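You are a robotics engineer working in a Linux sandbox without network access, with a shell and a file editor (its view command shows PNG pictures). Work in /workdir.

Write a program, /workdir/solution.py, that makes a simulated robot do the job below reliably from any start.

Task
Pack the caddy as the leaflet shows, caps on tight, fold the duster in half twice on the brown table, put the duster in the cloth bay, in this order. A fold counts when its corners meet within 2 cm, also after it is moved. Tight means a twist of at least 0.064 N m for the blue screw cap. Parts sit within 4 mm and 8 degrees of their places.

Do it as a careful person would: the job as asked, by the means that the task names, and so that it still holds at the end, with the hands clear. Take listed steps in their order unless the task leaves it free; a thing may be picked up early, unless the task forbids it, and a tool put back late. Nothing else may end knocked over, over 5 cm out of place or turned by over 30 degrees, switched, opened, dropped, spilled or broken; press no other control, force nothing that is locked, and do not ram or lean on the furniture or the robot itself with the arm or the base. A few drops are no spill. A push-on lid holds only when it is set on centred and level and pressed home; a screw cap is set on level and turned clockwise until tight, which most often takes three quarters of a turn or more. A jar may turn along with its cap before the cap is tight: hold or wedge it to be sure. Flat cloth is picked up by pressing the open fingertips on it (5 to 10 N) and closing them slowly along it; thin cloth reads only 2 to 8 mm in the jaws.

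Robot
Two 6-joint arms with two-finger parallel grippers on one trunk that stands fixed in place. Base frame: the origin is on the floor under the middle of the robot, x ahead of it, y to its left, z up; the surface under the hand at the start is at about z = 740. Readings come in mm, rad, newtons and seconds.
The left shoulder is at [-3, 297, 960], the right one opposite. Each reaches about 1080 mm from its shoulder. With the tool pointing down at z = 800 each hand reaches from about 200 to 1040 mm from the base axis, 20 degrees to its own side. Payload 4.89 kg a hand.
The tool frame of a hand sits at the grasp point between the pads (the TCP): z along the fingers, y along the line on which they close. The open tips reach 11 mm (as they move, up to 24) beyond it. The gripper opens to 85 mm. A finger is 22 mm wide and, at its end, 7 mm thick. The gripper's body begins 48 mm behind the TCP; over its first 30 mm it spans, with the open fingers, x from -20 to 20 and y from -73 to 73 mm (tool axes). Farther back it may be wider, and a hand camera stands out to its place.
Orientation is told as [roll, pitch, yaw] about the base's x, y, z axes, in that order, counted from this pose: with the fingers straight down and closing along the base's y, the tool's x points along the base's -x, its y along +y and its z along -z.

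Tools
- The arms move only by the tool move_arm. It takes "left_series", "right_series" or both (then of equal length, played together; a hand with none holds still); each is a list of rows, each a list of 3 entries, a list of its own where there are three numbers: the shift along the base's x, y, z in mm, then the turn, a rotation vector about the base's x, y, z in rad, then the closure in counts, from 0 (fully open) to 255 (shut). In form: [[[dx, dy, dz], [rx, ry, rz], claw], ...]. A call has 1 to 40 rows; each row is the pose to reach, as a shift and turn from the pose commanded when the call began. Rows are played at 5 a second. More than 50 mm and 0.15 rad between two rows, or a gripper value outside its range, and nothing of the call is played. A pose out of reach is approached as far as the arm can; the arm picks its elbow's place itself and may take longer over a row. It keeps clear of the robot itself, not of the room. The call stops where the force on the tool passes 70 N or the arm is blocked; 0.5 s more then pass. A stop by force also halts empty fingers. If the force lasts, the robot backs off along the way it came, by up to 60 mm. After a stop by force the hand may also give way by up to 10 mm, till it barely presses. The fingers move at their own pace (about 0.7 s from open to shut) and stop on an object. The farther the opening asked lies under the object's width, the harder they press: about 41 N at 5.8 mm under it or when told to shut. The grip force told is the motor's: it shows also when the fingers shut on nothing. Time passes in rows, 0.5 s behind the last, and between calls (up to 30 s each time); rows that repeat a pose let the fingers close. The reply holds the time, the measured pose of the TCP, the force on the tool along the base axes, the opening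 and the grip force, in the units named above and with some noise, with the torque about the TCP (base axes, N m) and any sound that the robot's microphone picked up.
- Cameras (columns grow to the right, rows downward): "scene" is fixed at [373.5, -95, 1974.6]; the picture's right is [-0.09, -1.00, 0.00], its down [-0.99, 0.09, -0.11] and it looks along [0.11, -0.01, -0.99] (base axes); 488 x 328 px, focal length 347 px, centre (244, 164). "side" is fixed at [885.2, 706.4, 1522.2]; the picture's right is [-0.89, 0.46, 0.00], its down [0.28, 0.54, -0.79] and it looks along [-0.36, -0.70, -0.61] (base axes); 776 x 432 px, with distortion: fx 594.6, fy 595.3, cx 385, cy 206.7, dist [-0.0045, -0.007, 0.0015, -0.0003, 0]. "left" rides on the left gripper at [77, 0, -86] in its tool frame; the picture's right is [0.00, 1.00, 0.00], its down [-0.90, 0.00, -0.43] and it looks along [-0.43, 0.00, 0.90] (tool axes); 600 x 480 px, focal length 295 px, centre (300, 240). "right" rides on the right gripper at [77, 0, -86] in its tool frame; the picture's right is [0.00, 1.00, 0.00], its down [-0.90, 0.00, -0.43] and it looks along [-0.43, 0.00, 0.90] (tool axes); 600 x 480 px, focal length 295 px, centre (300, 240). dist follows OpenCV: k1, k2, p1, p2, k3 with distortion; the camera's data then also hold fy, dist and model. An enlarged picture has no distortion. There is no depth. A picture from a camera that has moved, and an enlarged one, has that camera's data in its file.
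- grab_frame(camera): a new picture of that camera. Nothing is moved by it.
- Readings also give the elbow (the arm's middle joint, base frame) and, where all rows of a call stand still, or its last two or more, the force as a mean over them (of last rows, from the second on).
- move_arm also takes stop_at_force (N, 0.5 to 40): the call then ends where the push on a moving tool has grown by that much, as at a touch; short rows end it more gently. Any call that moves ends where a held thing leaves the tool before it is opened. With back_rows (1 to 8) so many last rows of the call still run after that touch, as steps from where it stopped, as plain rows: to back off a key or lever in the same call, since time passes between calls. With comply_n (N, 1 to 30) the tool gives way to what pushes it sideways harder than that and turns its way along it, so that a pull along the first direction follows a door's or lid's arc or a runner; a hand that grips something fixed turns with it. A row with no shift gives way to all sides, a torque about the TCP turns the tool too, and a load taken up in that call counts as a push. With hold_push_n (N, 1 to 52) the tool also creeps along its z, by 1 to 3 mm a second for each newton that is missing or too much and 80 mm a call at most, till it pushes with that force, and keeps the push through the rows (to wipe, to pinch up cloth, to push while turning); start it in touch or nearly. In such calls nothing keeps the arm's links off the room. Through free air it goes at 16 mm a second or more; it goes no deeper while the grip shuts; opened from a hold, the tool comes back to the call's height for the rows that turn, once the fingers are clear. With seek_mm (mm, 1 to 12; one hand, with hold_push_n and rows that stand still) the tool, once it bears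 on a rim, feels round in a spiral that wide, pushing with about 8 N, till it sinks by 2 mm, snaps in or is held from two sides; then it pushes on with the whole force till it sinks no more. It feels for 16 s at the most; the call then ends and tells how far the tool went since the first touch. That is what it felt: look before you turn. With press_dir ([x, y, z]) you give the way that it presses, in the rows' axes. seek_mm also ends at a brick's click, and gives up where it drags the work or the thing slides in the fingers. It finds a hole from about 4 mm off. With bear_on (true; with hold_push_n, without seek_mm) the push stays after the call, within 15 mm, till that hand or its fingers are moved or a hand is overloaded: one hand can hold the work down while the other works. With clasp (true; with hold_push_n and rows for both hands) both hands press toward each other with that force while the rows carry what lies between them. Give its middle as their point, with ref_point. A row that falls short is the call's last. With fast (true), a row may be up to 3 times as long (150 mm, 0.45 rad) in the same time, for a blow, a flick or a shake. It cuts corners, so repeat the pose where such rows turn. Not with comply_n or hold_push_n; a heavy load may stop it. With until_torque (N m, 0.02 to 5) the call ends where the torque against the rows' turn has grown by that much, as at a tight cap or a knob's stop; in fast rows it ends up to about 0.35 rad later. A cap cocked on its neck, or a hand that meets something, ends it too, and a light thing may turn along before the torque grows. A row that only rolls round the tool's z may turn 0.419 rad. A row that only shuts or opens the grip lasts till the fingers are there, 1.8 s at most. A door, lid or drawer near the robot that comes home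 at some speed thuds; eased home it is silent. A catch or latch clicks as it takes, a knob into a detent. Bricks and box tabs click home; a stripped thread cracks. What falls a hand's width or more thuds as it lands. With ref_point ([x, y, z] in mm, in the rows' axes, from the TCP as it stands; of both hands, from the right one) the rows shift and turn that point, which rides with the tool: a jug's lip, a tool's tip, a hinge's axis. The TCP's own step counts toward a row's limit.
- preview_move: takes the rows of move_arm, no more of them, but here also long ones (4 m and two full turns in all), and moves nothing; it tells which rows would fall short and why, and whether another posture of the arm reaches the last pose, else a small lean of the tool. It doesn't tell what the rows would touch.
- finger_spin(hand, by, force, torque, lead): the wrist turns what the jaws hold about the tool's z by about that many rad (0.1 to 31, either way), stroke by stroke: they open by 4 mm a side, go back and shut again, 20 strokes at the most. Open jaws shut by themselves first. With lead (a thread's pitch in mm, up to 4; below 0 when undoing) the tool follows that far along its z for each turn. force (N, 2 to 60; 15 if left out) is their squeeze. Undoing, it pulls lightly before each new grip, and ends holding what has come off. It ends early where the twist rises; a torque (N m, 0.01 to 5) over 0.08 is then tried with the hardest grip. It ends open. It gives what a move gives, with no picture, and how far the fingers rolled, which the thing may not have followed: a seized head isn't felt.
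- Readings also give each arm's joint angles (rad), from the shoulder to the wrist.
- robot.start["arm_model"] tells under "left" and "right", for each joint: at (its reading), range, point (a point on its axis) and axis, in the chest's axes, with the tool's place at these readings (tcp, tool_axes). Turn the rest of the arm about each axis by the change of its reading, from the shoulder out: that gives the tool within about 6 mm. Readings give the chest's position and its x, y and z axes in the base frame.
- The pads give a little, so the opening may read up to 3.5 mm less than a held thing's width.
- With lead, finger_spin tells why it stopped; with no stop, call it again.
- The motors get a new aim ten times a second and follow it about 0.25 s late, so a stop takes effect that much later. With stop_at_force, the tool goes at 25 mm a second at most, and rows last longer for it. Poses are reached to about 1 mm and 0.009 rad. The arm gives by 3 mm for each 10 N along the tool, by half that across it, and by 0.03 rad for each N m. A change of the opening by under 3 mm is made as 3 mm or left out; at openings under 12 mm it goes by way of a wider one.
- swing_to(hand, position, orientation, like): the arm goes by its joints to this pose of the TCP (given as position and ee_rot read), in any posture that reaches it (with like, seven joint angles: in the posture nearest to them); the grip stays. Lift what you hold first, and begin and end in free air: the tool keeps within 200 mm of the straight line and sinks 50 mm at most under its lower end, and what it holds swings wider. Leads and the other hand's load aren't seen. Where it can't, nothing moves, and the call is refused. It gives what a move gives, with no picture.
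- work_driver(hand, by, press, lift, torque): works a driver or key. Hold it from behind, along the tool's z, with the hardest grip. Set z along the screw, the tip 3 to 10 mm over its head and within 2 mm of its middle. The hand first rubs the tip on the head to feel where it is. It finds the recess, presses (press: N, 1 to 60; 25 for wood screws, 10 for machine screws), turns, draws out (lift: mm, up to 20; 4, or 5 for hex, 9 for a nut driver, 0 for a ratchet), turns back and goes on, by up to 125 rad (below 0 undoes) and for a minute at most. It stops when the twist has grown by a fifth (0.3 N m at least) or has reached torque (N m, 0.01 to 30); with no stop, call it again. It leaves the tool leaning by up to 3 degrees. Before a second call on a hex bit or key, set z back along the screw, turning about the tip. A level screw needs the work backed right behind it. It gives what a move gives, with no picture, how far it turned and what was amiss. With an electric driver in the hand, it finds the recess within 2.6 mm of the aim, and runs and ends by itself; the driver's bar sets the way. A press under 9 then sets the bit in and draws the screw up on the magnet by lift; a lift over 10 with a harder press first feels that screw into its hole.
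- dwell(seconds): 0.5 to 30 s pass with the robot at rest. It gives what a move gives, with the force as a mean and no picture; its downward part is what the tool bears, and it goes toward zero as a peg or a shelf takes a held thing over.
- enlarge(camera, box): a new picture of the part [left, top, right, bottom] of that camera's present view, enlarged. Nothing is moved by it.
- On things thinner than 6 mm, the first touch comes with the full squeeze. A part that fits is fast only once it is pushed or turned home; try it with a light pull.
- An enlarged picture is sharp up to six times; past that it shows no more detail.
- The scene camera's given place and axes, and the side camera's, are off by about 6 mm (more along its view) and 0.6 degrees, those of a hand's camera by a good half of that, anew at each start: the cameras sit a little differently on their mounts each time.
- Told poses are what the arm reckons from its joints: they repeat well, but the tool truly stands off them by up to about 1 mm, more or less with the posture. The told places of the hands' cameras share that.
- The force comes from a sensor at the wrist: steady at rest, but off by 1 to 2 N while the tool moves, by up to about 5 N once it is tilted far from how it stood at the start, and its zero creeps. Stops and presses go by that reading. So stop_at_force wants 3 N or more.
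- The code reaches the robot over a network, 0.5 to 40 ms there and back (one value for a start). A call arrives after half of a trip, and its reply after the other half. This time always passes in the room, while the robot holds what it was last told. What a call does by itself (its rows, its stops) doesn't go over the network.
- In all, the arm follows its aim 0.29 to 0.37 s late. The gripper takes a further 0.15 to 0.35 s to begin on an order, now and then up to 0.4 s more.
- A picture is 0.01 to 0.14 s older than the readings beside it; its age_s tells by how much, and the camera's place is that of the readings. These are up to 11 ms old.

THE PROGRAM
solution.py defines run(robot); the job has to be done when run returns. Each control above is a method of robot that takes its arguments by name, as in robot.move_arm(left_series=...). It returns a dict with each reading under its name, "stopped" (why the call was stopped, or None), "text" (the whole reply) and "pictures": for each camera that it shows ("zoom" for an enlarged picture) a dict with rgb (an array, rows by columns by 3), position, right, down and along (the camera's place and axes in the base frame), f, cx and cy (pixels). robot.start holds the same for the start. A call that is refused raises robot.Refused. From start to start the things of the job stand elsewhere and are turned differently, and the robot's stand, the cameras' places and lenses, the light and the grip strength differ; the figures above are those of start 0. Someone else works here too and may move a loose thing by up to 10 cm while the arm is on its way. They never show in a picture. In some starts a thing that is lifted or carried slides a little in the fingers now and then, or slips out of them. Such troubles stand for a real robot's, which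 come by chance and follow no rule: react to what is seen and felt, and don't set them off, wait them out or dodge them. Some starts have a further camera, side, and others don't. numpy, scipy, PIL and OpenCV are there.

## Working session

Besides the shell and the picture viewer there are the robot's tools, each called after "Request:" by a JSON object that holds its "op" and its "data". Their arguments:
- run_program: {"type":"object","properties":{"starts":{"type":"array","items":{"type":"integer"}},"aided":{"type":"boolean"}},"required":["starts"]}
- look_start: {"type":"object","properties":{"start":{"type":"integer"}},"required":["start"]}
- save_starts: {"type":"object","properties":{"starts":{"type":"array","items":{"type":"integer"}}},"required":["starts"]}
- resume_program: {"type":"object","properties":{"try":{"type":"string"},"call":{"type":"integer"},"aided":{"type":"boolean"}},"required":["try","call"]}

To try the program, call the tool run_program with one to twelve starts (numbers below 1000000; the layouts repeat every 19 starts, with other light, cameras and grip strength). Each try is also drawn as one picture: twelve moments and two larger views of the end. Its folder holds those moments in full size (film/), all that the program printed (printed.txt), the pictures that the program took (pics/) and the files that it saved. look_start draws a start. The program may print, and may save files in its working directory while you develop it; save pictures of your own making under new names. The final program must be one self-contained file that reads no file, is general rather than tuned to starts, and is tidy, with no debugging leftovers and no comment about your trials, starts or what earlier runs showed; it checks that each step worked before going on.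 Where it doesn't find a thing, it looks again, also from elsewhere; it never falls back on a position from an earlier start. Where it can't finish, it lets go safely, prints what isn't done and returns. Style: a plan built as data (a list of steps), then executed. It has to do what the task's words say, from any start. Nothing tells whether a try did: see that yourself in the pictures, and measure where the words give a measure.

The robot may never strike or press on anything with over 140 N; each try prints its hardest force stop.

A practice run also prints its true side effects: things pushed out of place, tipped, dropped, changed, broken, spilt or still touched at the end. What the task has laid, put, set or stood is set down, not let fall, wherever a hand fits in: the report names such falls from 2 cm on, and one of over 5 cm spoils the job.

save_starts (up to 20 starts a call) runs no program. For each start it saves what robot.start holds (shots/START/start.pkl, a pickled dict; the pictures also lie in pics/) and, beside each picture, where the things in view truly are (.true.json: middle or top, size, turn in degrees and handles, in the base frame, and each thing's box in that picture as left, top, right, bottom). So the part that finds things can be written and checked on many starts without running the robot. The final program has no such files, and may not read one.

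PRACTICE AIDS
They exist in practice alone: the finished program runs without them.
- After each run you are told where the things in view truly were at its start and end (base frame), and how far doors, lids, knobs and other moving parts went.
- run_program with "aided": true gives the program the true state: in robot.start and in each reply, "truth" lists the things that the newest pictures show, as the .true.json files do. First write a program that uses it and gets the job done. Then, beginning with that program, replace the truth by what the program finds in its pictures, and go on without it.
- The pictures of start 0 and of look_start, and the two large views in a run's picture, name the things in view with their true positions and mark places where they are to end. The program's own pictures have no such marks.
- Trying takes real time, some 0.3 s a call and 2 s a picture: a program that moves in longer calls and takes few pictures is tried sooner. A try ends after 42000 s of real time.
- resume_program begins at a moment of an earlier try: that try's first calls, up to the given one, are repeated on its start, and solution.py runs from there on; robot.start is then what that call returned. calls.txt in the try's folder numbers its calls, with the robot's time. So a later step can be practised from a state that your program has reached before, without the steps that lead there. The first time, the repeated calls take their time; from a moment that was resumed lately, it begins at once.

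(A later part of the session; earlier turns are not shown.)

```bash
cd /workdir; cat src/40_motion.py src/50_station.py
```

```text
# -------------------------------------------------------------------------------------- motion

UPPER_ARM, FOREARM, WRIST_SIDE, WRIST_LINK, TOOL_LENGTH = 425.0, 392.0, 134.0, 100.0, 242.0
ROLL_LIMIT = 2.85
FINEST_SCALE = 4.0  # pixels to the mm in an enlarged picture
CAMERA_ON_HAND = Pose(np.array([77.0, 0.0, -86.0]), np.array([[0, -0.903, -0.43], [1, 0, 0], [0, -0.43, 0.903]]))


def finger_points(opening):
    """Points on the corners and outer faces of the two fingers, in the tool frame."""
    h, t = opening / 2, finger_reach(opening)
    half = [(x, h + thickness, t - back) for x in (-11, 0, 11)
            for back, thickness in ((0, 0), (0, 7), (6, 12), (15, 13.5), (25, 13.5), (36, 13.5))]
    return np.array(half + [(x, -y, z) for x, y, z in half], float)


def gripper_balls(opening):
    """Balls (x, y, z, radius) that cover the hand behind its fingers, in the tool frame."""
    h, t = opening / 2, finger_reach(opening)
    knuckle, driver = np.array([h + 17, t - 48]), np.array([52 + 0.13 * opening, -78])
    links = [(*(knuckle + s * (driver - knuckle)), 9.5) for s in (0, 0.33, 0.66, 1)]
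    links += [(h + 7, t - 46, 9.0), (h / 2 + 10, t / 2 - 58, 9.0)]
    balls = [(x, side * y, z, r) for y, z, r in links for x in (-10, 10) for side in (-1, 1)]
    balls += [(x, y, -60, 12) for x in (-9, 9) for y in (-14, 0, 14)] + [(0, y, -90, 30) for y in (-12, 12)]
    balls += [(0, 0, z, 40) for z in range(-125, -280, -30)]
    balls += [(80, 0, -99, 18), (55, 0, -110, 9), (-42, 0, -92, 18), (-42, 0, -106, 18)]
    return np.array(balls, float)


def smooth(t):
    return t * t * (3 - 2 * t)


class Hand:
    """One arm with its gripper and camera."""

    def __init__(self, robot, name):
        self.robot, self.name = robot, name
        self.inward = 1.0 if name == "right" else -1.0
        self.base = np.add(robot.start["arm_model"][name]["point"][0], robot.start["chest position"])
        self.mount = np.zeros(6)
        self.read(robot.start)
        self.claw = self.counts(self.opening)

    def read(self, reply):
        def get(key):
            return reply[f"{self.name}_{key}"]
        self.pose = Pose(np.array(get("position"), float), Rotation.from_euler("xyz", get("ee_rot")).as_matrix() @ DOWN)
        self.force, self.torque = np.array(get("force"), float), np.array(get("wrist_torque"), float)
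        self.opening, self.reply = float(get("opening")), reply
        return reply

    @staticmethod
    def counts(opening):
        return int(np.clip(round(np.interp(opening, (0, 4.3, 25.2, 85.2), (255, 240, 180, 0))), 0, 255))

    def posture(self, p, R):
        """For tool poses: balls that cover the arm, the wrist's roll, and whether the pose is in easy reach."""
        z = R[..., :, 2]
        wrist = p - TOOL_LENGTH * z
        d = wrist - self.base
        across = np.maximum(np.hypot(d[..., 0], d[..., 1]), WRIST_SIDE + 1)
        pan = np.arctan2(d[..., 1], d[..., 0]) - self.inward * np.arcsin(WRIST_SIDE / across)
        ahead = np.stack([np.cos(pan), np.sin(pan), 0 * pan], axis=-1)
        left = np.cross(EZ, ahead)
        link = unit(np.cross(z, left))
        corner = wrist - WRIST_LINK * link
        forearm_end = corner - (WRIST_SIDE - 7) * self.inward * left
        r, h = ((forearm_end - self.base) * ahead).sum(axis=-1), forearm_end[..., 2] - self.base[2]
        span = np.maximum(np.hypot(r, h), 1.0)
        bend = np.arccos(np.clip((UPPER_ARM ** 2 + span ** 2 - FOREARM ** 2) / (2 * UPPER_ARM * span), -1, 1))
        rise = (np.arctan2(h, r) + bend)[..., None]
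        elbow = self.base + UPPER_ARM * (np.cos(rise) * ahead + np.sin(rise) * EZ)
        outer = forearm_end - 22 * self.inward * left
        centres = [a + s * (b - a) for a, b in ((wrist, corner), (corner, outer), (forearm_end, elbow))
                   for s in (0.25, 0.5, 0.75, 1.0)]
        x = R[..., :, 0]
        roll = np.arctan2((np.cross(x, link) * z).sum(axis=-1), -(x * link).sum(axis=-1))
        easy = (span < UPPER_ARM + FOREARM - 12) & (span > 138) & (r > 90) & (np.abs((z * left).sum(axis=-1)) < 0.9)
        return np.stack(centres, axis=-2), roll, easy & (np.abs(roll) < ROLL_LIMIT)

    def path(self, start, goal, step=35.0, turn_step=0.11):
        """Poses from start to goal: a straight line, turning the way round that the wrist allows."""
        q = Rotation.from_matrix(goal.R @ start.R.T).as_quat()
        spin = (2 * math.atan2(q[2], q[3]) + math.pi) % (2 * math.pi) - math.pi
        lean = rotvec(turn(-spin * EZ) @ goal.R @ start.R.T)
        for total in (spin, spin - math.copysign(2 * math.pi, spin)):
            count = max(norm(goal.p - start.p) / step, math.hypot(total, norm(lean)) / turn_step)
            count = max(1, math.ceil(1.5 * count))
            poses = [Pose(start.p + s * (goal.p - start.p), turn(s * total * EZ) @ turn(s * lean) @ start.R)
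                     for s in smooth(np.arange(1, count + 1) / count)]
            roll = self.posture(np.array([start.p] + [x.p for x in poses]), np.array([start.R] + [x.R for x in poses]))[1]
            if np.abs(np.diff(roll)).max() < math.pi:
                break
        return poses

    def rows(self, poses):
        return [[(x.p - self.pose.p).tolist(), rotvec(x.R @ self.pose.R.T).tolist(), self.claw] for x in poses]

    def play(self, rows, **options):
        return self.read(self.robot.move_arm(**{self.name + "_series": rows}, **options))

    def follow(self, poses, **options):
        """Pass through the poses, in as few calls as possible. Gives the reason of a stop, or None."""
        while poses:
            count = 0
            while count < min(len(poses), 40) and norm(rotvec(poses[count].R @ self.pose.R.T)) < 2.9:
                count += 1
            first = self.path(self.pose, poses[0], 45.0, 0.14)[:-1] if self.far_from(poses[0]) else []
            batch = (first + poses[:count])[:40]
            poses = poses[max(len(batch) - len(first), 0):]
            stopped = self.play(self.rows(batch), **options)["stopped"]
            if stopped:
                return stopped
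        return None

    def far_from(self, pose):
        return norm(pose.p - self.pose.p) > 48 or norm(rotvec(pose.R @ self.pose.R.T)) > 0.145

    def go(self, *goals, opening=None, rest=0, step=35.0, **options):
        """Move through the goals and stay there for some rows. Gives the reason of a stop, or None."""
        if opening is not None:
            self.claw = self.counts(opening)
        poses = []
        for start, goal in zip((self.pose,) + goals, goals):
            poses += self.path(start, goal, step)
        stopped = self.follow(poses + [goals[-1]] * rest, **options)
        if not stopped and (norm(goals[-1].p - self.pose.p) > 12 or self.far_from(goals[-1])):
            return "the pose was out of reach"
        return stopped

    def creep(self, shift, step, force):
        """Move straight by shift at an even pace until a touch. Tells whether there was one."""
        count = max(1, math.ceil(norm(shift) / step))
        return bool(self.follow([self.pose.shifted(shift * i / count) for i in range(1, count + 1)], stop_at_force=force))

    def stay(self, rows, **options):
        return self.play([[[0, 0, 0], [0, 0, 0], self.claw]] * rows, **options)

    def push(self, force, rows=5, **options):
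        """Press straight down with a force. Gives the reply."""
        return self.stay(rows, hold_push_n=force, press_dir=[0, 0, -1], **options)

    def ease(self):
        """Take off a push, so that the tool stays where it is when the jaws open."""
        if self.force[2] > 3:
            self.push(1, 4)

    def set_opening(self, opening, rows=4):
        self.claw = self.counts(opening)
        self.stay(rows)

    def look(self):
        picture = self.robot.grab_frame(camera=self.name)["pictures"][self.name]
        return View(picture, self.mount, self.pose, self.opening)

    def look_at(self, points, margin):
        """An enlarged picture of these points with a margin (mm) round them."""
        local = (self.pose @ CAMERA_ON_HAND).into(points)
        lens = self.robot.start["pictures"][self.name]
        height, width = lens["rgb"].shape[:2]
        depth = np.maximum(local[:, 2:], 20.0)
        pixels = (lens["cx"], lens["cy"]) + lens["f"] * local[:, :2] / depth
        low, high = (pixels - lens["f"] * margin / depth).min(axis=0), (pixels + lens["f"] * margin / depth).max(axis=0)
        least = max(1 / 6, lens["f"] / depth.mean() / FINEST_SCALE)
        half = np.array([width, height]) / 2 * min(max(((high - low) / (width, height)).max(), least), 1)
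        middle = np.clip((low + high) / 2, half, (width, height) - half)
        box = [int(round(v)) for v in (*(middle - half), *(middle + half))]
        return View(self.robot.enlarge(camera=self.name, box=box)["pictures"]["zoom"], self.mount, self.pose, self.opening)


# ------------------------------------------------------------------------- what is where, and room

WALL_GAP = 8.0          # between the table's right edge and the wall
LEAFLET_SLOPE = 0.35    # the leaflet stands behind the caddy and leans back by this much
LEAFLET_HEIGHT = 270.0
REST_HEIGHT = 19.0      # axis of a brush on the brush rest
REST_MIDDLE = 55.0      # from a brush's end to the middle between the rest's two cradles
ARM_RADIUS = 50.0
ROOMY = 10.0            # clearance beyond this is worth nothing more
#                    point looked at (caddy frame), distance, yaw, lean
CALIBRATION_VIEWS = [((0, -60, 24), 290, 0, 0), ((0, -60, 24), 240, -150, 10), ((0, -100, 24), 230, -90, -25),
                     ((0, -60, 24), 220, 0, -20), ((0, -100, 24), 230, 90, 30), ((-60, 100, 24), 350, 0, 0)]
SURVEY_VIEWS = [((-150, -70, 0), 380, 0, 5), ((-150, 190, 0), 380, 0, 5), ((-150, -60, 0), 360, -90, -10),
                ((-40, -60, 0), 400, 0, 10), ((-100, 330, 0), 420, 0, 0), ((-200, 60, 0), 330, 60, 15)]
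CADDY_VIEWS = [((0, -20, 24), 400, 0, 10), ((0, 40, 24), 400, 60, 15)]


class Station:
    """Both hands, and what is known of the table and the things on it."""

    def __init__(self, robot):
        self.robot = robot
        self.left, self.right = Hand(robot, "left"), Hand(robot, "right")
        self.parts = make_parts()
        self.caddy = None
        self.table = None               # a frame on the table, where the caddy first stood
        self.wall = -CADDY.HALF_Y - 60  # the wall's y in that frame, until it is measured
        self.front, self.far_end = -CADDY.HALF_X - 230, 600.0  # the table's front and left edges, likewise
        self.back = CADDY.HALF_X + 4    # the leaflet's foot is at least this far back

    @property
    def table_z(self):
        return self.table.p[2]

    def things(self, but=()):
        return [(p.shape, p.pose) for name, p in self.parts.items() if p.pose is not None and name not in but]

    def screens(self, pose, *but):
        """The things that may hide something at a pose."""
        return [(s, p) for s, p in self.things(but) + [(CADDY, self.caddy)] if norm((p.p - pose.p)[:2]) < 260]

    def on_table(self, points, margin):
        u, v, _ = np.moveaxis(self.table.into(points), -1, 0)
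        return (u > self.front + margin) & (v > self.wall + WALL_GAP + margin) & (v < self.far_end - margin)

    def room_distance(self, points):
        """Distance of points from the wall and from the space that the leaflet may take."""
        u, v, h = np.moveaxis(self.table.into(points), -1, 0)
        face = (self.back + LEAFLET_SLOPE * np.minimum(h, LEAFLET_HEIGHT) - u) * 0.94
        return np.minimum(v - self.wall, np.maximum(face, np.maximum(h - LEAFLET_HEIGHT, v - 350)))

    def distance(self, points, but=()):
        nearest = np.minimum(self.room_distance(points), CADDY.distance(self.caddy.into(points)))
        for shape, pose in self.things(but):
            nearest = np.minimum(nearest, shape.distance(pose.into(points)))
        return nearest

    def clearance(self, hand, poses, opening, but=(), load=None):
        """Free room round the hand, its arm and its load (points in the tool frame) at each pose."""
        p, R = np.array([x.p for x in poses]), np.array([x.R for x in poses])

        def placed(points):
            return p[:, None] + np.einsum("nij,kj->nki", R, points)

        fingers = finger_points(opening) if load is None else np.vstack([finger_points(opening), load])
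        balls = gripper_balls(opening)
        centres = placed(balls[:, :3])
        body = np.minimum(self.distance(centres, but), centres[..., 2] - self.table_z) - balls[:, 3]
        arm, _, easy = hand.posture(p, R)
        arm = np.minimum(self.distance(arm, but), arm[..., 2] - self.table_z - 80) - ARM_RADIUS
        tips = self.distance(placed(fingers), but) + 2
        return np.where(easy, np.minimum(np.minimum(tips.min(axis=1), body.min(axis=1)), arm.min(axis=1)), -99.0)

    def route(self, hand, goal, opening, but=(), load=None, least_rise=0.0):
        """Corners of a way to goal: up, across at the least height that is free, and down."""
        start, away = hand.pose, self.table.R[:, 1]
        ends = min(self.clearance(hand, [start, goal], opening, but, load).min(), 14.0)
        low, high = sorted((start.p[2], goal.p[2]))
        levels = [(high + least_rise + rise, rise) for rise in (0, 25, 50, 80, 120, 160)]
        levels += [(z, 400 + high - z) for z in np.arange(high - 50, max(low + least_rise, self.table_z + 170), -50)]
        best, best_room = None, -np.inf
        for (z, _), aside in sorted(itertools.product(levels, (0, 50, 110, 180)), key=lambda way: way[0][1] + way[1]):
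            up, over = (x.raised(z - x.p[2]) for x in (start, goal))
            corners = [up, up.shifted(away * aside), over.shifted(away * aside), over, goal]
            across = [x for a, b in zip(corners[:3], corners[1:4]) for x in hand.path(a, b, 20.0)]
            room = self.clearance(hand, across, opening, but, load)
            from_end = np.min([[norm(x.p - e.p) + 150 * norm(rotvec(x.R @ e.R.T)) for x in across] for e in (up, over)], axis=0)
            room = (room - np.minimum(14.0, ends - 1 + from_end / 10)).min()
            if room > best_room:
                best, best_room = corners, room
            if room >= 0:
                break
        if best_room < -9:
            raise Failed("no free way for the hand")
        return [b for a, b in zip([start] + best, best) if norm(a.p - b.p) + 100 * norm(a.R - b.R) > 0.5] or [goal]

    def travel(self, goal, opening=None, hand=None, rest=2):
        """Take an empty hand to a pose."""
        hand = hand or self.right
        stopped = hand.go(*self.route(hand, goal, max(hand.opening, opening or 0)), opening=opening, rest=rest, step=45)
        if stopped:
            raise Failed(f"the {hand.name} hand did not get there: {stopped}")

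    def viewpoint(self, target, distance, yaw, lean):
        """A pose of the right hand, clear of the room, whose camera has the target above the fingers."""
        R = self.table.R @ tool_axes(yaw, lean)
        eye = target - distance * R @ CAMERA_ON_HAND.R @ unit([0, -0.17, 1])
        pose = Pose(eye - R @ CAMERA_ON_HAND.p, R)
        pose = pose.raised(max(0.0, self.table_z + 175 - pose.p[2]))
        shifts = sorted(itertools.product((0, -40, -80, -130, 50), range(0, 150, 20), (0, 30, 60)), key=norm)
        poses = [pose.shifted(self.table.R @ s) for s in shifts]
        room = self.clearance(self.right, poses, 85.0)
        return poses[int(np.argmax(np.minimum(room, 15)))]

    def look_from(self, target, distance, yaw, lean):
        self.travel(self.viewpoint(self.table.out(target), distance, yaw, lean), opening=85)
        return self.right.look()

    # ---- the caddy and the table

    def spot_caddy(self, pictures):
        """The caddy's rough pose from the first picture that shows all of it."""
        for picture in pictures:
            view = View(picture)
            count, labels, stats, _ = cv2.connectedComponentsWithStats(view.mask("teal").astype(np.uint8))
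            for label in 1 + np.argsort(-stats[1:, cv2.CC_STAT_AREA])[:3]:
                mask = cv2.morphologyEx((labels == label).astype(np.uint8), cv2.MORPH_OPEN, np.ones((3, 3), np.uint8))
                pixels = np.argwhere(mask)[:, ::-1] + 0.5
                if len(pixels) < 200:
                    continue
                middle, size, angle = cv2.minAreaRect(view.on_level(pixels, TABLE_Z + 20)[:, :2].astype(np.float32))
                if abs(max(size) - 2 * CADDY.HALF_Y - 8) < 30 and abs(min(size) - 2 * CADDY.HALF_X - 8) < 35:
                    yaw = (angle + (90 if size[0] > size[1] else 0) + 90) % 180 - 90
                    return Pose(np.array([*middle, TABLE_Z]), turn(EZ * math.radians(yaw)))
        return None

    def park_left(self):
        hand = self.left
        high = max(hand.pose.p[2], TABLE_Z + 330)
        hand.go(hand.pose.raised(high - hand.pose.p[2]), Pose(np.array([420.0, 380.0, high]), DOWN), opening=85, step=45)

    def find_caddy(self):
        pictures = self.robot.start["pictures"]
        self.caddy = self.spot_caddy([pictures[c] for c in ("scene", "right", "side", "left") if c in pictures])
        self.park_left()
        for x, y in ((400, -380), (520, -300), (420, -150)):
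            if self.caddy is None:
                self.right.go(Pose(np.array([x, y, TABLE_Z + 380]), DOWN), rest=2)
                self.caddy = self.spot_caddy([self.robot.grab_frame(camera=c)["pictures"][c] for c in ("right", "scene")])
        if self.caddy is None:
            raise Failed("the caddy was not found")
        self.table = self.caddy

    def calibrate_camera(self):
        """Measure the caddy's pose and the right camera's true mount, from several sides and one touch."""
        hand, sightings, span = self.right, [], 28
        deck = [(x, y, CADDY.DECK_Z) for x in (-CADDY.HALF_X, CADDY.HALF_X) for y in (-CADDY.HALF_Y, CADDY.DIVIDE_Y)]
        for target, *where in CALIBRATION_VIEWS:
            self.travel(self.viewpoint(self.caddy.out(target), *where), opening=85, rest=4)
            view = hand.look_at(self.caddy.out(deck), span)
            middle = self.caddy.out(np.mean(deck, axis=0))
            pose, _ = fit([view], CADDY, self.caddy, [slide(EX, span), slide(EY, span), tip(EZ, span / 7)], pivot=middle)
            pose, quality = fit([view], CADDY, pose, [slide(EX, 3), slide(EY, 3), slide(EZ, 6), tip(EZ, 0, 2),
                                                     tip(EX, 0, 1), tip(EY, 0, 1)], pivot=middle)
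            if quality > 0.45:
                sightings.append((view, *edge_matches(view, CADDY, pose)))
                hand.mount, self.caddy, _ = calibrate(sightings, self.caddy)
                self.table, span = self.caddy, 14
        if len(sightings) < 3:
            raise Failed("the caddy could not be measured")
        spot = self.caddy @ Pose(CADDY.BARE_DECK + EZ * (finger_reach(0) + 7), DOWN)
        self.travel(spot.raised(40), opening=0, rest=0)
        hand.go(spot, step=20)
        touched = hand.creep(-14 * EZ, 1.0, 3.5)
        deck_z = hand.pose.p[2] - finger_reach(0) if touched else None
        hand.go(spot.raised(60))
        hand.mount, self.caddy, misfit = calibrate(sightings, self.caddy, deck_z)
        self.table = self.caddy
        if misfit > 1.0:
            raise Failed("the views of the caddy disagree")

    def follow_caddy(self, pose):
        """Take a new pose of the caddy, and of what stands in it."""
        for part in self.parts.values():
            if part.packed:
                part.pose = pose @ self.caddy.inverse() @ part.pose
        self.caddy = pose

    def caddy_in_place(self, view, others):
        """Whether the caddy's floor shows in a picture where it should."""
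        points = self.caddy.out(CADDY.TOP)
        seen = view.sees(points, others)
        return seen.sum() < 10 or view.shows("teal", points[seen]).mean() > 0.8

    def find_caddy_again(self):
        """Measure the caddy anew from above, after it has been moved."""
        for where in CADDY_VIEWS:
            self.travel(self.viewpoint(self.table.out(where[0]), *where[1:]))
            view, best = self.right.look(), (self.caddy, 0.0)
            shifts = np.array([(x, y, 0.0) for x in range(-130, 131, 6) for y in range(-130, 131, 6)])
            for angle in (0, -8, 8, -16, 16):
                start = Pose(self.caddy.p, turn(EZ * math.radians(angle)) @ self.caddy.R)
                cover = view.shows("teal", start.out(CADDY.TOP) + shifts[:, None]).mean(axis=1)
                freedoms = [slide(EX, 14), slide(EY, 14), tip(EZ, 5)]
                best = max(best, fit([view], CADDY, start.shifted(shifts[np.argmax(cover)]), freedoms), key=lambda f: f[1])
            if best[1] > 0.45:
                return self.follow_caddy(best[0])
        raise Failed("the caddy was not found")

    def measure_table(self, views):
        """Find the table's front edge and its right edge, behind which the wall stands."""
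        def edge(us, vs, axis, values):
            points = self.table.out(np.stack(np.broadcast_arrays(us[:, None], vs, 0.0), axis=-1))
            seen = [view.sees(points) for view in views]
            brown = sum((s & view.shows("brown", points)).sum(axis=axis) for s, view in zip(seen, views))
            on_table = np.flatnonzero(brown > 0.25 * sum(s.sum(axis=axis) for s in seen) + 2)
            return values[on_table[-1]] if len(on_table) else values[0]

        us, vs = np.arange(-CADDY.HALF_X - 30, -420, -1.0), np.arange(-CADDY.HALF_Y - 30, -380, -1.0)
        self.front = edge(us, np.arange(-200.0, 300, 10), 1, us)
        self.far_end = edge(np.arange(self.front + 20, 0, 8), np.arange(300.0, 800, 2), 0, np.arange(300.0, 800, 2))
        self.wall = edge(np.arange(self.front + 20, 100, 8), vs, 0, vs) - WALL_GAP

    # ---- the parts

    def postures(self, part, standing):
        """The ways a part can rest: (axes, offset of its foot from the spot on the floor under its middle)."""
        if standing:
            return [(np.eye(3), np.zeros(3))]
        shape = part.shape
        heights = [shape.radius] if part.stands else [REST_HEIGHT, part.width / 2 + 1]
        return [(frame_along(heading(a)), EZ * h - heading(a) * shape.height / 2) for a in range(0, 360, 10) for h in heights]

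    def refine(self, name, views, pose, span):
        """Fit a resting part near a pose. Gives the pose and a score from its edges and colours."""
        shape, others = self.parts[name].shape, self.screens(pose, name)
        freedoms = [slide(EX, span), slide(EY, span)] + ([] if pose.axis[2] > 0.7 else [tip(EZ, min(span, 6))])
        pose, quality = fit(views, shape, pose, freedoms, others, pivot=pose.out(EZ * shape.height / 2))
        colour, shown = colour_match(views, shape, pose.p[None], pose.R, others)
        return pose, float(quality * colour[0] * min(1.0, shown[0] / 0.5))

    def search(self, name, views, standing):
        """Look for a part all over the table. Gives its pose or None."""
        part = self.parts[name]
        shape, others = part.shape, self.things([name])
        for view in views if "slate" in shape.colours else ():  # wall, floor and gripper are as dark as the part
            points = view.on_level(view.pixels(), self.table_z)
            view.mask("slate")[~(self.on_table(points, 5) & view.sees(points))] = False
        spots = np.stack(np.broadcast_arrays(np.arange(self.front + 8, CADDY.HALF_X + 10, 4)[:, None],
                                             np.arange(self.wall + 22, self.far_end, 4), 0.0), axis=-1).reshape(-1, 3)
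        spots = self.table.out(spots)
        spots[:, 2] += CADDY.floor(self.caddy.into(spots))
        postures = self.postures(part, standing)
        middles = spots + postures[0][1] + postures[0][0][:, 2] * shape.height / 2
        likely = np.any([view.sees(middles) & view.shows(c, middles) for view in views for c in set(shape.skin[3])], axis=0)
        for other, pose in others:
            likely &= other.distance(pose.into(middles)) > 0.6 * float(shape.radius_at(shape.height / 2))
        spots = spots[likely]
        if not len(spots):
            return None
        scores = np.array([colour_match(views, shape, spots + offset, R)[0] for R, offset in postures])
        heights = np.array([offset[2] for _, offset in postures])
        best, best_score = None, 0.3
        for _ in range(8):
            i, j = np.unravel_index(np.argmax(scores), scores.shape)
            if scores[i, j] < max(0.4, best_score):
                break
            scores[np.ix_(heights == heights[i], np.linalg.norm(spots - spots[j], axis=1) < 10)] = 0
            pose, score = self.refine(name, views, Pose(spots[j] + postures[i][1], postures[i][0]), 7)
            if score > best_score:
                best, best_score = pose, score
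        return best

    def survey(self):
        """Find the caddy, the wall and all the parts."""
        self.find_caddy()
        self.calibrate_camera()
        views = [self.look_from(*where) for where in SURVEY_VIEWS[:3]]
        self.measure_table(views)
        for name, part in self.parts.items():
            part.pose = self.search(name, views, part.stands)
        for name, part in self.parts.items():
            if part.pose is None:
                self.find_again(name)

    def find_again(self, name):
        """Look for a part from one place after another, also for one that has fallen over."""
        part = self.parts[name]
        part.pose, views = None, []
        for where in SURVEY_VIEWS:
            views = views[-2:] + [self.look_from(*where)]
            for standing in (part.stands, not part.stands):
                if part.pose is None and len(views) > 1:
                    part.pose = self.search(name, views, standing)
            if part.pose is not None:
                return
        raise Failed(f"the {name} was not found")

    def gone(self, view):
        """The loose parts that should show in a picture where they were, and don't."""
        names = []
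        for name, part in self.parts.items():
            if part.pose is not None and not part.packed:
                colour, shown = colour_match([view], part.shape, part.pose.p[None], part.pose.R, self.things([name]))
                if shown[0] > 0.6 and colour[0] < 0.35:
                    names.append(name)
        return names
```

```bash
cd /workdir; cat src/60_packing.py
```

```text
# ------------------------------------------------------------------------------------- packing

class Lost(Failed):
    """The part is no longer in the jaws."""


LEANS = (0, 10, -10, 20, -20, 29, -29, 37, -37, 45, -45)  # of the tool from a part's axis, in degrees
CROSS_LEANS = tuple(side * (90 + lean) for side in (1, -1) for lean in (0, 15, -15, 30, -30, 45))
MOST_LEAN = 50.0      # of the tool from the vertical
BITES = (18.0, 9.0)   # from the fingertips to where the pads bear
PAD_HALF_WIDTH = 11.0
RELEASE_GAP = 7.0     # the jaws open this much wider than the part to let go
TIGHT = 0.064         # N m at which the screw cap counts as tight
TRIES = 4


def spins(pose):
    """A round part's pose, turned about its own axis in all the ways that keep its y level."""
    return [Pose(pose.p, pose.R @ turn(EZ * math.radians(a))) for a in range(0, 360, 10 if pose.axis[2] > 0.7 else 180)]


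def snap_heard(reply):
    return any(line.startswith("heard") and "snap" in line for line in reply["text"].splitlines())


def lean_of(tool):
    return degrees_between(tool.axis, -EZ)


class Packer(Station):
    """Takes the parts with the right hand and puts them where they belong."""

    def __init__(self, robot):
        super().__init__(robot)
        self.held = None     # name of the part in the jaws
        self.hold = None     # its pose in the tool frame
        self.as_seen = None  # its pose in the tool frame as fitted to a picture; squeezing changes its looks
        self.origin = None   # where it was taken from

    # ---- choosing a grip

    def grip(self, part, lean, at, bite, poses):
        """The tool's pose in the part's frame, and how long a line the pads touch.

        The pads bear on the part at height `at`, at most `bite` from their tips: less, where the
        fingers would touch the floor with the part at one of the poses.
        """
        sine, cosine = abs(math.sin(math.radians(lean))), math.cos(math.radians(lean))
        for pose in poses:
            if pose.axis[2] > 0.7:
                bite = min(bite, (at - part.toe - PAD_HALF_WIDTH * sine) / max(cosine, 0.01))
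            else:
                local = self.caddy.into(pose.out(EZ * at))
                depth = min(13.0, local[2] - CADDY.floor(local) - 1.8)
                bite = min(bite, (depth - PAD_HALF_WIDTH * abs(cosine)) / max(sine, 0.01))
        along = np.arange(-30.0, 30.0)
        touch = ((np.abs(along * sine) < PAD_HALF_WIDTH) & (bite + along * cosine > 0)
                 & (part.shape.radius_at(at + along) > part.width / 2 - 1))
        R = tool_axes(0, lean)
        return Pose(EZ * at - R[:, 2] * (finger_reach(part.width) - bite), R), float(touch.sum())

    def room_above(self, tools, opening, but):
        """The least clearance on the way straight down to each tool pose."""
        rises = (0, 20, 45, 80)
        room = self.clearance(self.right, [tool.raised(r) for tool in tools for r in rises], opening, but)
        return np.where([lean_of(tool) < MOST_LEAN for tool in tools], room.reshape(-1, len(rises)).min(axis=1), -99.0)

    def placement(self, name, hold, goal, near=None):
        """The best tool pose that brings a part, held so, to its goal, and the clearance there."""
        tools = [pose @ hold.inverse() for pose in spins(goal)]
        room = self.room_above(tools, self.parts[name].width + RELEASE_GAP, [name])
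        roll = self.right.posture(np.array([t.p for t in tools]), np.array([t.R for t in tools]))[1]
        away = [norm(rotvec(t.R @ near.R.T)) if near else 0.0 for t in tools]
        i = np.argmax(np.minimum(room, ROOMY) + 0.02 * np.minimum(room, 40) - 0.6 * np.array(away) - 0.4 * np.abs(roll))
        return tools[i], room[i]

    def choose_grip(self, name, start, goal, leans, least_room=0.0):
        """How to take a part from start so that it can be put at goal: (score, its pose, grip, opening), or None."""
        part, options = self.parts[name], []
        at = part.grip_at if max(start.axis[2], goal.axis[2]) > 0.7 else min(part.shape.height / 2, REST_MIDDLE)
        balls = gripper_balls(part.width)
        for lean, bite in itertools.product(leans, BITES):
            grip, touch = self.grip(part, lean, at, bite, (start, goal))
            poses = [pose for pose in spins(start) if lean_of(pose @ grip) < MOST_LEAN]
            if not poses or touch < 7 or (part.shape.distance(grip.out(balls[:, :3])) - balls[:, 3]).min() < 2.5:
                continue
            target, room_there = self.placement(name, grip.inverse(), goal)
            away = np.array([norm(rotvec((pose @ grip).R @ target.R.T)) for pose in poses])
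            for gap in (20, 13, 8) if room_there > least_room else ():
                opening = min(85.0, part.width + gap)
                room = np.minimum(self.room_above([pose @ grip for pose in poses], opening, [name]), room_there)
                score = (np.minimum(room, ROOMY) + 0.02 * np.minimum(room, 40) + 0.2 * gap + 0.15 * min(touch, 25)
                         - 0.04 * (lean_of(target) + lean_of(poses[0] @ grip)) - 0.4 * away + (lean <= 0))
                options += [(score[i], poses[i], grip, opening) for i in np.flatnonzero(room > least_room)]
        return max(options, key=lambda option: option[0], default=None)

    def stopovers(self, name):
        """Free places in the empty cloth bay for a part, standing if it stands now and lying if it lies."""
        part, bay = self.parts[name], self.caddy @ Pose(CADDY.BAY)
        if part.pose.axis[2] > 0.7:
            poses = [bay @ Pose(np.array([x, y, 0.0])) for y in (55, 0) for x in (-45, 15)]
        else:
            back, up = part.shape.height / 2 + 12, EZ * part.width / 2
            poses = [bay @ Pose(up - back * heading(a), frame_along(heading(a))) for a in (-135, 180, 135, 90, -90, -45)]
        return [pose for pose in poses if all(shape.distance(at.into(pose.out(part.shape.rings))).min() > 25
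                                              for shape, at in self.things([name]))]

    # ---- taking and carrying

    def notice_moves(self):
        """Look whether the loose parts are still in their places; find those that are not. Tells whether any moved."""
        view = self.right.look()
        caddy_moved = not self.caddy_in_place(view, self.things())
        names = self.gone(view)
        if caddy_moved:
            self.find_caddy_again()
        for name in names:
            self.parts[name].pose = None
        for name in names:
            self.find_again(name)
        return caddy_moved or bool(names)

    def take(self, name, goal, leans):
        """Grip a part so that it can be put at goal. Tells whether there was such a grip."""
        hand, part = self.right, self.parts[name]
        for _ in range(TRIES):
            if part.pose is None:
                self.find_again(name)
            choice = self.choose_grip(name, part.pose, goal, leans)
            if choice is None:
                return False
            _, part.pose, grip, opening = choice
            tool = part.pose @ grip
            rise = part.pose.out(part.shape.rings)[:, 2].max() + 18 - tool.out(finger_points(opening))[:, 2].min()
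            self.travel(tool.raised(rise), opening, rest=3)
            if self.notice_moves():
                continue
            pose, score = self.refine(name, [hand.look_at(part.pose.out(part.shape.rings), 14)], part.pose, 12)
            shift, part.pose = norm(pose.p - part.pose.p), pose if score > 0.2 else None
            if part.pose is None or shift > 6:
                continue
            tool = pose @ grip
            hand.go(tool.raised(rise - 8), step=12)
            if hand.creep(tool.p - hand.pose.p, 5.0, 5) or hand.go(tool, rest=1):
                hand.go(tool.raised(rise))
                continue
            hand.set_opening(part.width - part.squeeze, 5)
            if not -part.give < hand.opening - part.width < 2.5:
                hand.set_opening(opening)
                hand.go(tool.raised(rise))
                continue
            self.held, self.origin, part.pose = name, pose, None
            self.note_hold(hand.pose.inverse() @ pose)
            return True
        raise Failed(f"the {name} could not be gripped")

    def note_hold(self, hold):
        """Keep how the part sits in the jaws, which have drawn it to their middle, and how it looks there."""
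        axis = unit(hold.axis * (1, 0, 1))
        self.hold = Pose(hold.p * (1, 0, 1), swing(hold.axis, axis) @ hold.R)
        self.as_seen = self.fit_held(self.look_at_held(), self.hold, 2)[0]
        self.hold = self.hold.shifted(EY * np.clip(self.as_seen.p[1], -1, 1))

    def look_at_held(self, *more):
        points = (self.right.pose @ self.hold).out(self.parts[self.held].shape.rings)
        return self.right.look_at(np.vstack([points, *more]), 10)

    def fit_held(self, view, hold, span):
        """The held part's pose in the tool frame as a picture shows it, and the quality of the fit."""
        tool, part = self.right.pose, self.parts[self.held]
        pose, across = tool @ hold, tool.R[:, 1]
        doubt = max(span / 3, 0.1)
        freedoms = [slide(pose.axis, span, 2 * doubt), slide(np.cross(across, pose.axis), span / 2, doubt),
                    tip(across, span, doubt), slide(across, 0, 0.5)]
        pose, quality = fit([view], part.shape, pose, freedoms, self.screens(pose), pose.out(EZ * part.grip_at))
        return tool.inverse() @ pose, quality

    def check_hold(self, stopped=None):
        hand, part = self.right, self.parts[self.held]
        if hand.opening < part.width - part.squeeze + 0.8:
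            raise Lost(f"the {self.held} slipped out of the jaws")
        if stopped:
            raise Failed(f"the hand was stopped with the {self.held}: {stopped}")

    def carry(self, goal):
        """Bring the held part to a pose."""
        hand, part = self.right, self.parts[self.held]
        tool, room = self.placement(self.held, self.hold, goal, near=hand.pose)
        if room < -3:
            raise Failed(f"there is no room for the hand with the {self.held}")
        load = self.hold.out(part.shape.rings)
        lowest = (hand.pose.out(load)[:, 2].min(), tool.out(load)[:, 2].min())
        corners = self.route(hand, tool, hand.opening, load=load, least_rise=max(0.0, self.table_z + 45 - max(lowest)))
        self.check_hold(hand.go(*corners, rest=3))

    def move_held(self, pose, **options):
        """Take the held part straight to a pose near by, whatever its spin there."""
        now = self.right.pose @ self.hold
        goal = Pose(pose.p, swing(now.axis, pose.axis) @ now.R)
        self.check_hold(self.right.go(goal @ self.hold.inverse(), **options))

    def look_again_at_hold(self, view):
        """Follow the part if it has slid in the fingers, that is, if another pose fits clearly better."""
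        unmoved = self.fit_held(view, self.as_seen, 0)[1]
        seen, quality = max((self.fit_held(view, self.as_seen, span) for span in (4, 12)), key=lambda f: f[1])
        if quality > max(0.4, unmoved + 0.18):
            self.hold, self.as_seen = seen @ self.as_seen.inverse() @ self.hold, seen

    def above(self, goal):
        """How far the held part's foot is above a goal."""
        return float((self.right.pose @ self.hold).p[2] - goal.p[2])

    def let_go(self, pose):
        """Open the jaws, with the part resting at pose, and rise clear of it."""
        hand, part = self.right, self.parts[self.held]
        part.pose, self.held = pose, None
        hand.ease()
        hand.set_opening(part.width + RELEASE_GAP, 5)
        top = pose.out(part.shape.rings)[:, 2].max()
        hand.go(hand.pose.raised(top + 18 - hand.pose.out(finger_points(hand.opening))[:, 2].min()), rest=2, step=25)

    def set_down(self, goal):
        """Put the held part down on whatever is under it."""
        self.carry(goal.raised(20))
        self.look_again_at_hold(self.look_at_held())
        self.move_held(goal.raised(12), step=10)
        self.right.creep(-18 * EZ, 1.5, 3)
        self.let_go(goal)

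    def move_to_stopover(self, name, suits):
        """Put a part down at a stopover that suits the next grip."""
        leans = LEANS if self.parts[name].pose.axis[2] > 0.7 else CROSS_LEANS
        for stopover in self.stopovers(name):
            if suits(stopover) and self.take(name, stopover, leans):
                return self.set_down(stopover)
        raise Failed(f"the hand cannot get at the {name}")

    def take_for(self, name, goal, leans=LEANS):
        """Grip a part for a goal, by way of a stopover if the hand cannot get at it as it is."""
        if not self.take(name, goal, leans):
            self.move_to_stopover(name, lambda pose: self.choose_grip(name, pose, goal, leans, 2.0))
            if not self.take(name, goal, leans):
                raise Failed(f"the hand cannot get at the {name}")

    # ---- the steps

    def seat_pose(self, seat):
        x, y, _, _, floor = CADDY.SEATS[seat]
        return self.caddy @ Pose(np.array([x, y, floor]))

    def make_room(self, seats):
        """Take caps out of corners that the hand could not get into once the containers stand in their seats."""
        caps = [name for name in self.parts if "cap" in name and not self.parts[name].packed]
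        loose = {name: self.parts[name].pose for name in seats}
        for name, seat in seats.items():
            self.parts[name].pose = self.seat_pose(seat)
        shut_in = [name for name in caps if not self.choose_grip(name, self.parts[name].pose, self.stopovers(name)[0], LEANS, 5.0)]
        for name, pose in loose.items():
            self.parts[name].pose = pose
        for name in shut_in:
            self.move_to_stopover(name, lambda pose: True)

    def take_aim(self, target):
        """Measure the held part and the caddy near a target in one picture. Gives the picture."""
        view = self.look_at_held(circle(target, 45, 8)[0])
        self.look_again_at_hold(view)
        others = self.things() + [(self.parts[self.held].shape, self.right.pose @ self.hold)]
        pose, quality = fit([view], CADDY, self.caddy, [slide(EX, 5), slide(EY, 5), tip(EZ, 0, 0.1)], others, target)
        if quality > 0.5:
            self.follow_caddy(pose)
        elif not self.caddy_in_place(self.right.look(), others):
            raise Failed("the caddy has been moved")
        return view

    def lower_onto(self, goal):
        """Bring the held part over a goal and lower it until it touches."""
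        self.move_held(goal.raised(self.above(goal)), step=6, rest=1)
        self.right.creep(-EZ * (self.above(goal) + 6), 2.0, 4)
        self.check_hold()

    def seat(self, name, seat):
        """Stand a part in its pocket or socket."""
        hand, part = self.right, self.parts[name]
        depth = CADDY.SEATS[seat][3] - CADDY.SEATS[seat][4]
        if part.pose is not None and norm(part.pose.p - self.seat_pose(seat).p) < 3 and self.confirm(name):
            return
        self.take_for(name, self.seat_pose(seat))
        for attempt in range(TRIES):
            self.carry(self.seat_pose(seat).raised(depth + 16))
            self.take_aim(self.seat_pose(seat).p + EZ * depth)
            goal = self.seat_pose(seat)
            self.lower_onto(goal)
            if self.above(goal) > depth - 6:
                hand.push(10, seek_mm=4 + attempt)
            elif self.above(goal) > 2:
                hand.push(12)
            self.check_hold()
            if self.above(goal) < 11:  # short of the floor by a little only if it has slid in the fingers
                self.let_go(goal)
                if not self.confirm(name):
                    raise Failed(f"the {name} does not sit right")
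                return
            hand.ease()
            hand.go(hand.pose.raised(max(5.0, depth + 16 - self.above(goal))), step=12)
        raise Failed(f"the {name} does not go into its place")

    def confirm(self, name):
        """Check that a part sits where it was put: from where the hand is, and if need be from the side."""
        part = self.parts[name]
        freedoms = [slide(EX, 2, 1), slide(EY, 2, 1), slide(EZ, 8, 2)]
        for where in (None, (260, 0, -20), (260, 70, 25)):
            if where:
                self.travel(self.viewpoint(part.pose.out(EZ * part.shape.height / 2), *where))
            view = self.right.look_at(part.pose.out(part.shape.rings), 14)
            others = self.screens(part.pose, name)
            pose, quality = fit([view], part.shape, part.pose, freedoms, others)
            colour = colour_match([view], part.shape, pose.p[None], pose.R, others)[0][0]
            if quality > 0.35 and colour > 0.25 and norm(pose.p - part.pose.p) < 3.5:
                part.packed = True
                return True
        part.pose = None
        return False

    def bring_cap(self, name, onto, height, leans):
        """Set a cap on its container, centred and level. Gives the pose that it has when it is home."""
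        hand, body = self.right, self.parts[onto]
        self.take_for(name, body.pose.raised(height), leans)
        self.carry(body.pose.raised(body.shape.height + 14))
        view = self.take_aim(body.pose.out(EZ * height))
        others = self.screens(body.pose, onto) + [(self.parts[name].shape, hand.pose @ self.hold)]
        pose, quality = fit([view], body.shape, body.pose, [slide(EX, 2, 0.3), slide(EY, 2, 0.3)], others)
        goal = (pose if quality > 0.5 else body.pose).raised(height)
        self.lower_onto(goal)
        return goal

    def press_on(self, goal, top):
        """Press on a cap with the shut fingertips. Tells whether it is home then."""
        hand = self.right
        tips = hand.pose.out(finger_points(0))
        lowest = tips[tips[:, 2] < tips[:, 2].min() + 1.5].mean(axis=0)
        over = hand.pose.shifted(goal.out(EZ * top) - lowest)
        hand.go(over.raised(25), opening=0, rest=3, step=15)
        hand.creep(-30 * EZ, 2.0, 4)
        snapped = any(snap_heard(hand.push(force)) for force in (25, 38, 50))
        hand.ease()
        home = hand.pose.p[2] < over.p[2] + 1.8
        hand.go(over.raised(30), opening=60, rest=3)
        return snapped or home

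    def push_cap(self, name, onto, height):
        """Set a cap on and press it home."""
        hand = self.right
        goal = self.bring_cap(name, onto, height, LEANS)
        snapped = snap_heard(hand.reply) or any(snap_heard(hand.push(force)) for force in (10, 21))
        self.let_go(goal)
        if not (snapped or self.press_on(goal, self.parts[name].shape.height)) or not self.confirm(name):
            self.parts[name].pose = None
            raise Failed(f"the {name} is not home")

    def stroke(self, axis, way):
        """Poses that turn the hand about an upright axis (way -1: clockwise) as far as the wrist and the room allow."""
        hand = self.right
        poses = [hand.pose.turned(turn(EZ * way * 0.12 * i), axis) for i in range(1, 45)]
        free = self.clearance(hand, poses, self.parts[self.held].width + 9, [self.held, "dropper bottle"]) > 1
        return poses[:max(int(np.argmin(np.r_[free, False])) - 3, 0)]

    def regrip_cap(self, axis):
        """Let go of the screw cap, turn back, and grip it again."""
        hand, cap = self.right, self.parts[self.held]
        hand.ease()
        hand.set_opening(cap.width + 9)
        centred = hand.pose.shifted((axis - (hand.pose @ self.hold).p) * (1, 1, 0))
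        hand.go(centred)
        hand.follow(self.stroke(axis, 1))
        hand.set_opening(cap.width - cap.squeeze, 5)
        self.check_hold()

    def screw_cap(self, name, onto, height):
        """Screw a cap on, pressing down so that the bottle stays put, until the twist is well over TIGHT."""
        hand = self.right
        goal = self.bring_cap(name, onto, height, (0,))
        for _ in range(7):
            if hand.follow(self.stroke(goal.p, -1), hold_push_n=18, until_torque=1.5 * TIGHT) or self.above(goal) < -1.5:
                if len(self.stroke(goal.p, -1)) < 2:
                    self.regrip_cap(goal.p)
                if self.above(goal) < 2.5 and self.tighten(goal.p):
                    self.let_go(goal)
                    if self.confirm(name):
                        return
                    break
            self.regrip_cap(goal.p)
        raise Failed(f"the {name} did not get tight")

    def tighten(self, axis):
        """Turn on in small steps, pressing harder each time. Tells whether the twist has got high enough."""
        hand = self.right
        for force in (15, 19, 22, 22):
            hand.push(force, 4)
            hand.follow([hand.pose.turned(turn(-EZ * 0.02 * i), axis) for i in range(1, 6)], hold_push_n=force)
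            if hand.torque[2] > 1.5 * TIGHT:
                return True
        return False

    def recover(self):
        """After a step has gone wrong: put down what is still held, and get the hand out of the way."""
        hand = self.right
        hand.ease()
        if self.held:
            part, name = self.parts[self.held], self.held
            try:
                self.check_hold()
                hand.go(hand.pose.raised(25), step=12)
                self.set_down(self.origin)
            except Failed:
                self.held, self.parts[name].pose = None, None
                hand.set_opening(part.width + RELEASE_GAP)
        hand.go(hand.pose.raised(max(0.0, self.table_z + 190 - hand.pose.p[2])), step=20)
        if not self.caddy_in_place(self.look_from(*CADDY_VIEWS[0]), self.things()):
            self.find_caddy_again()
```

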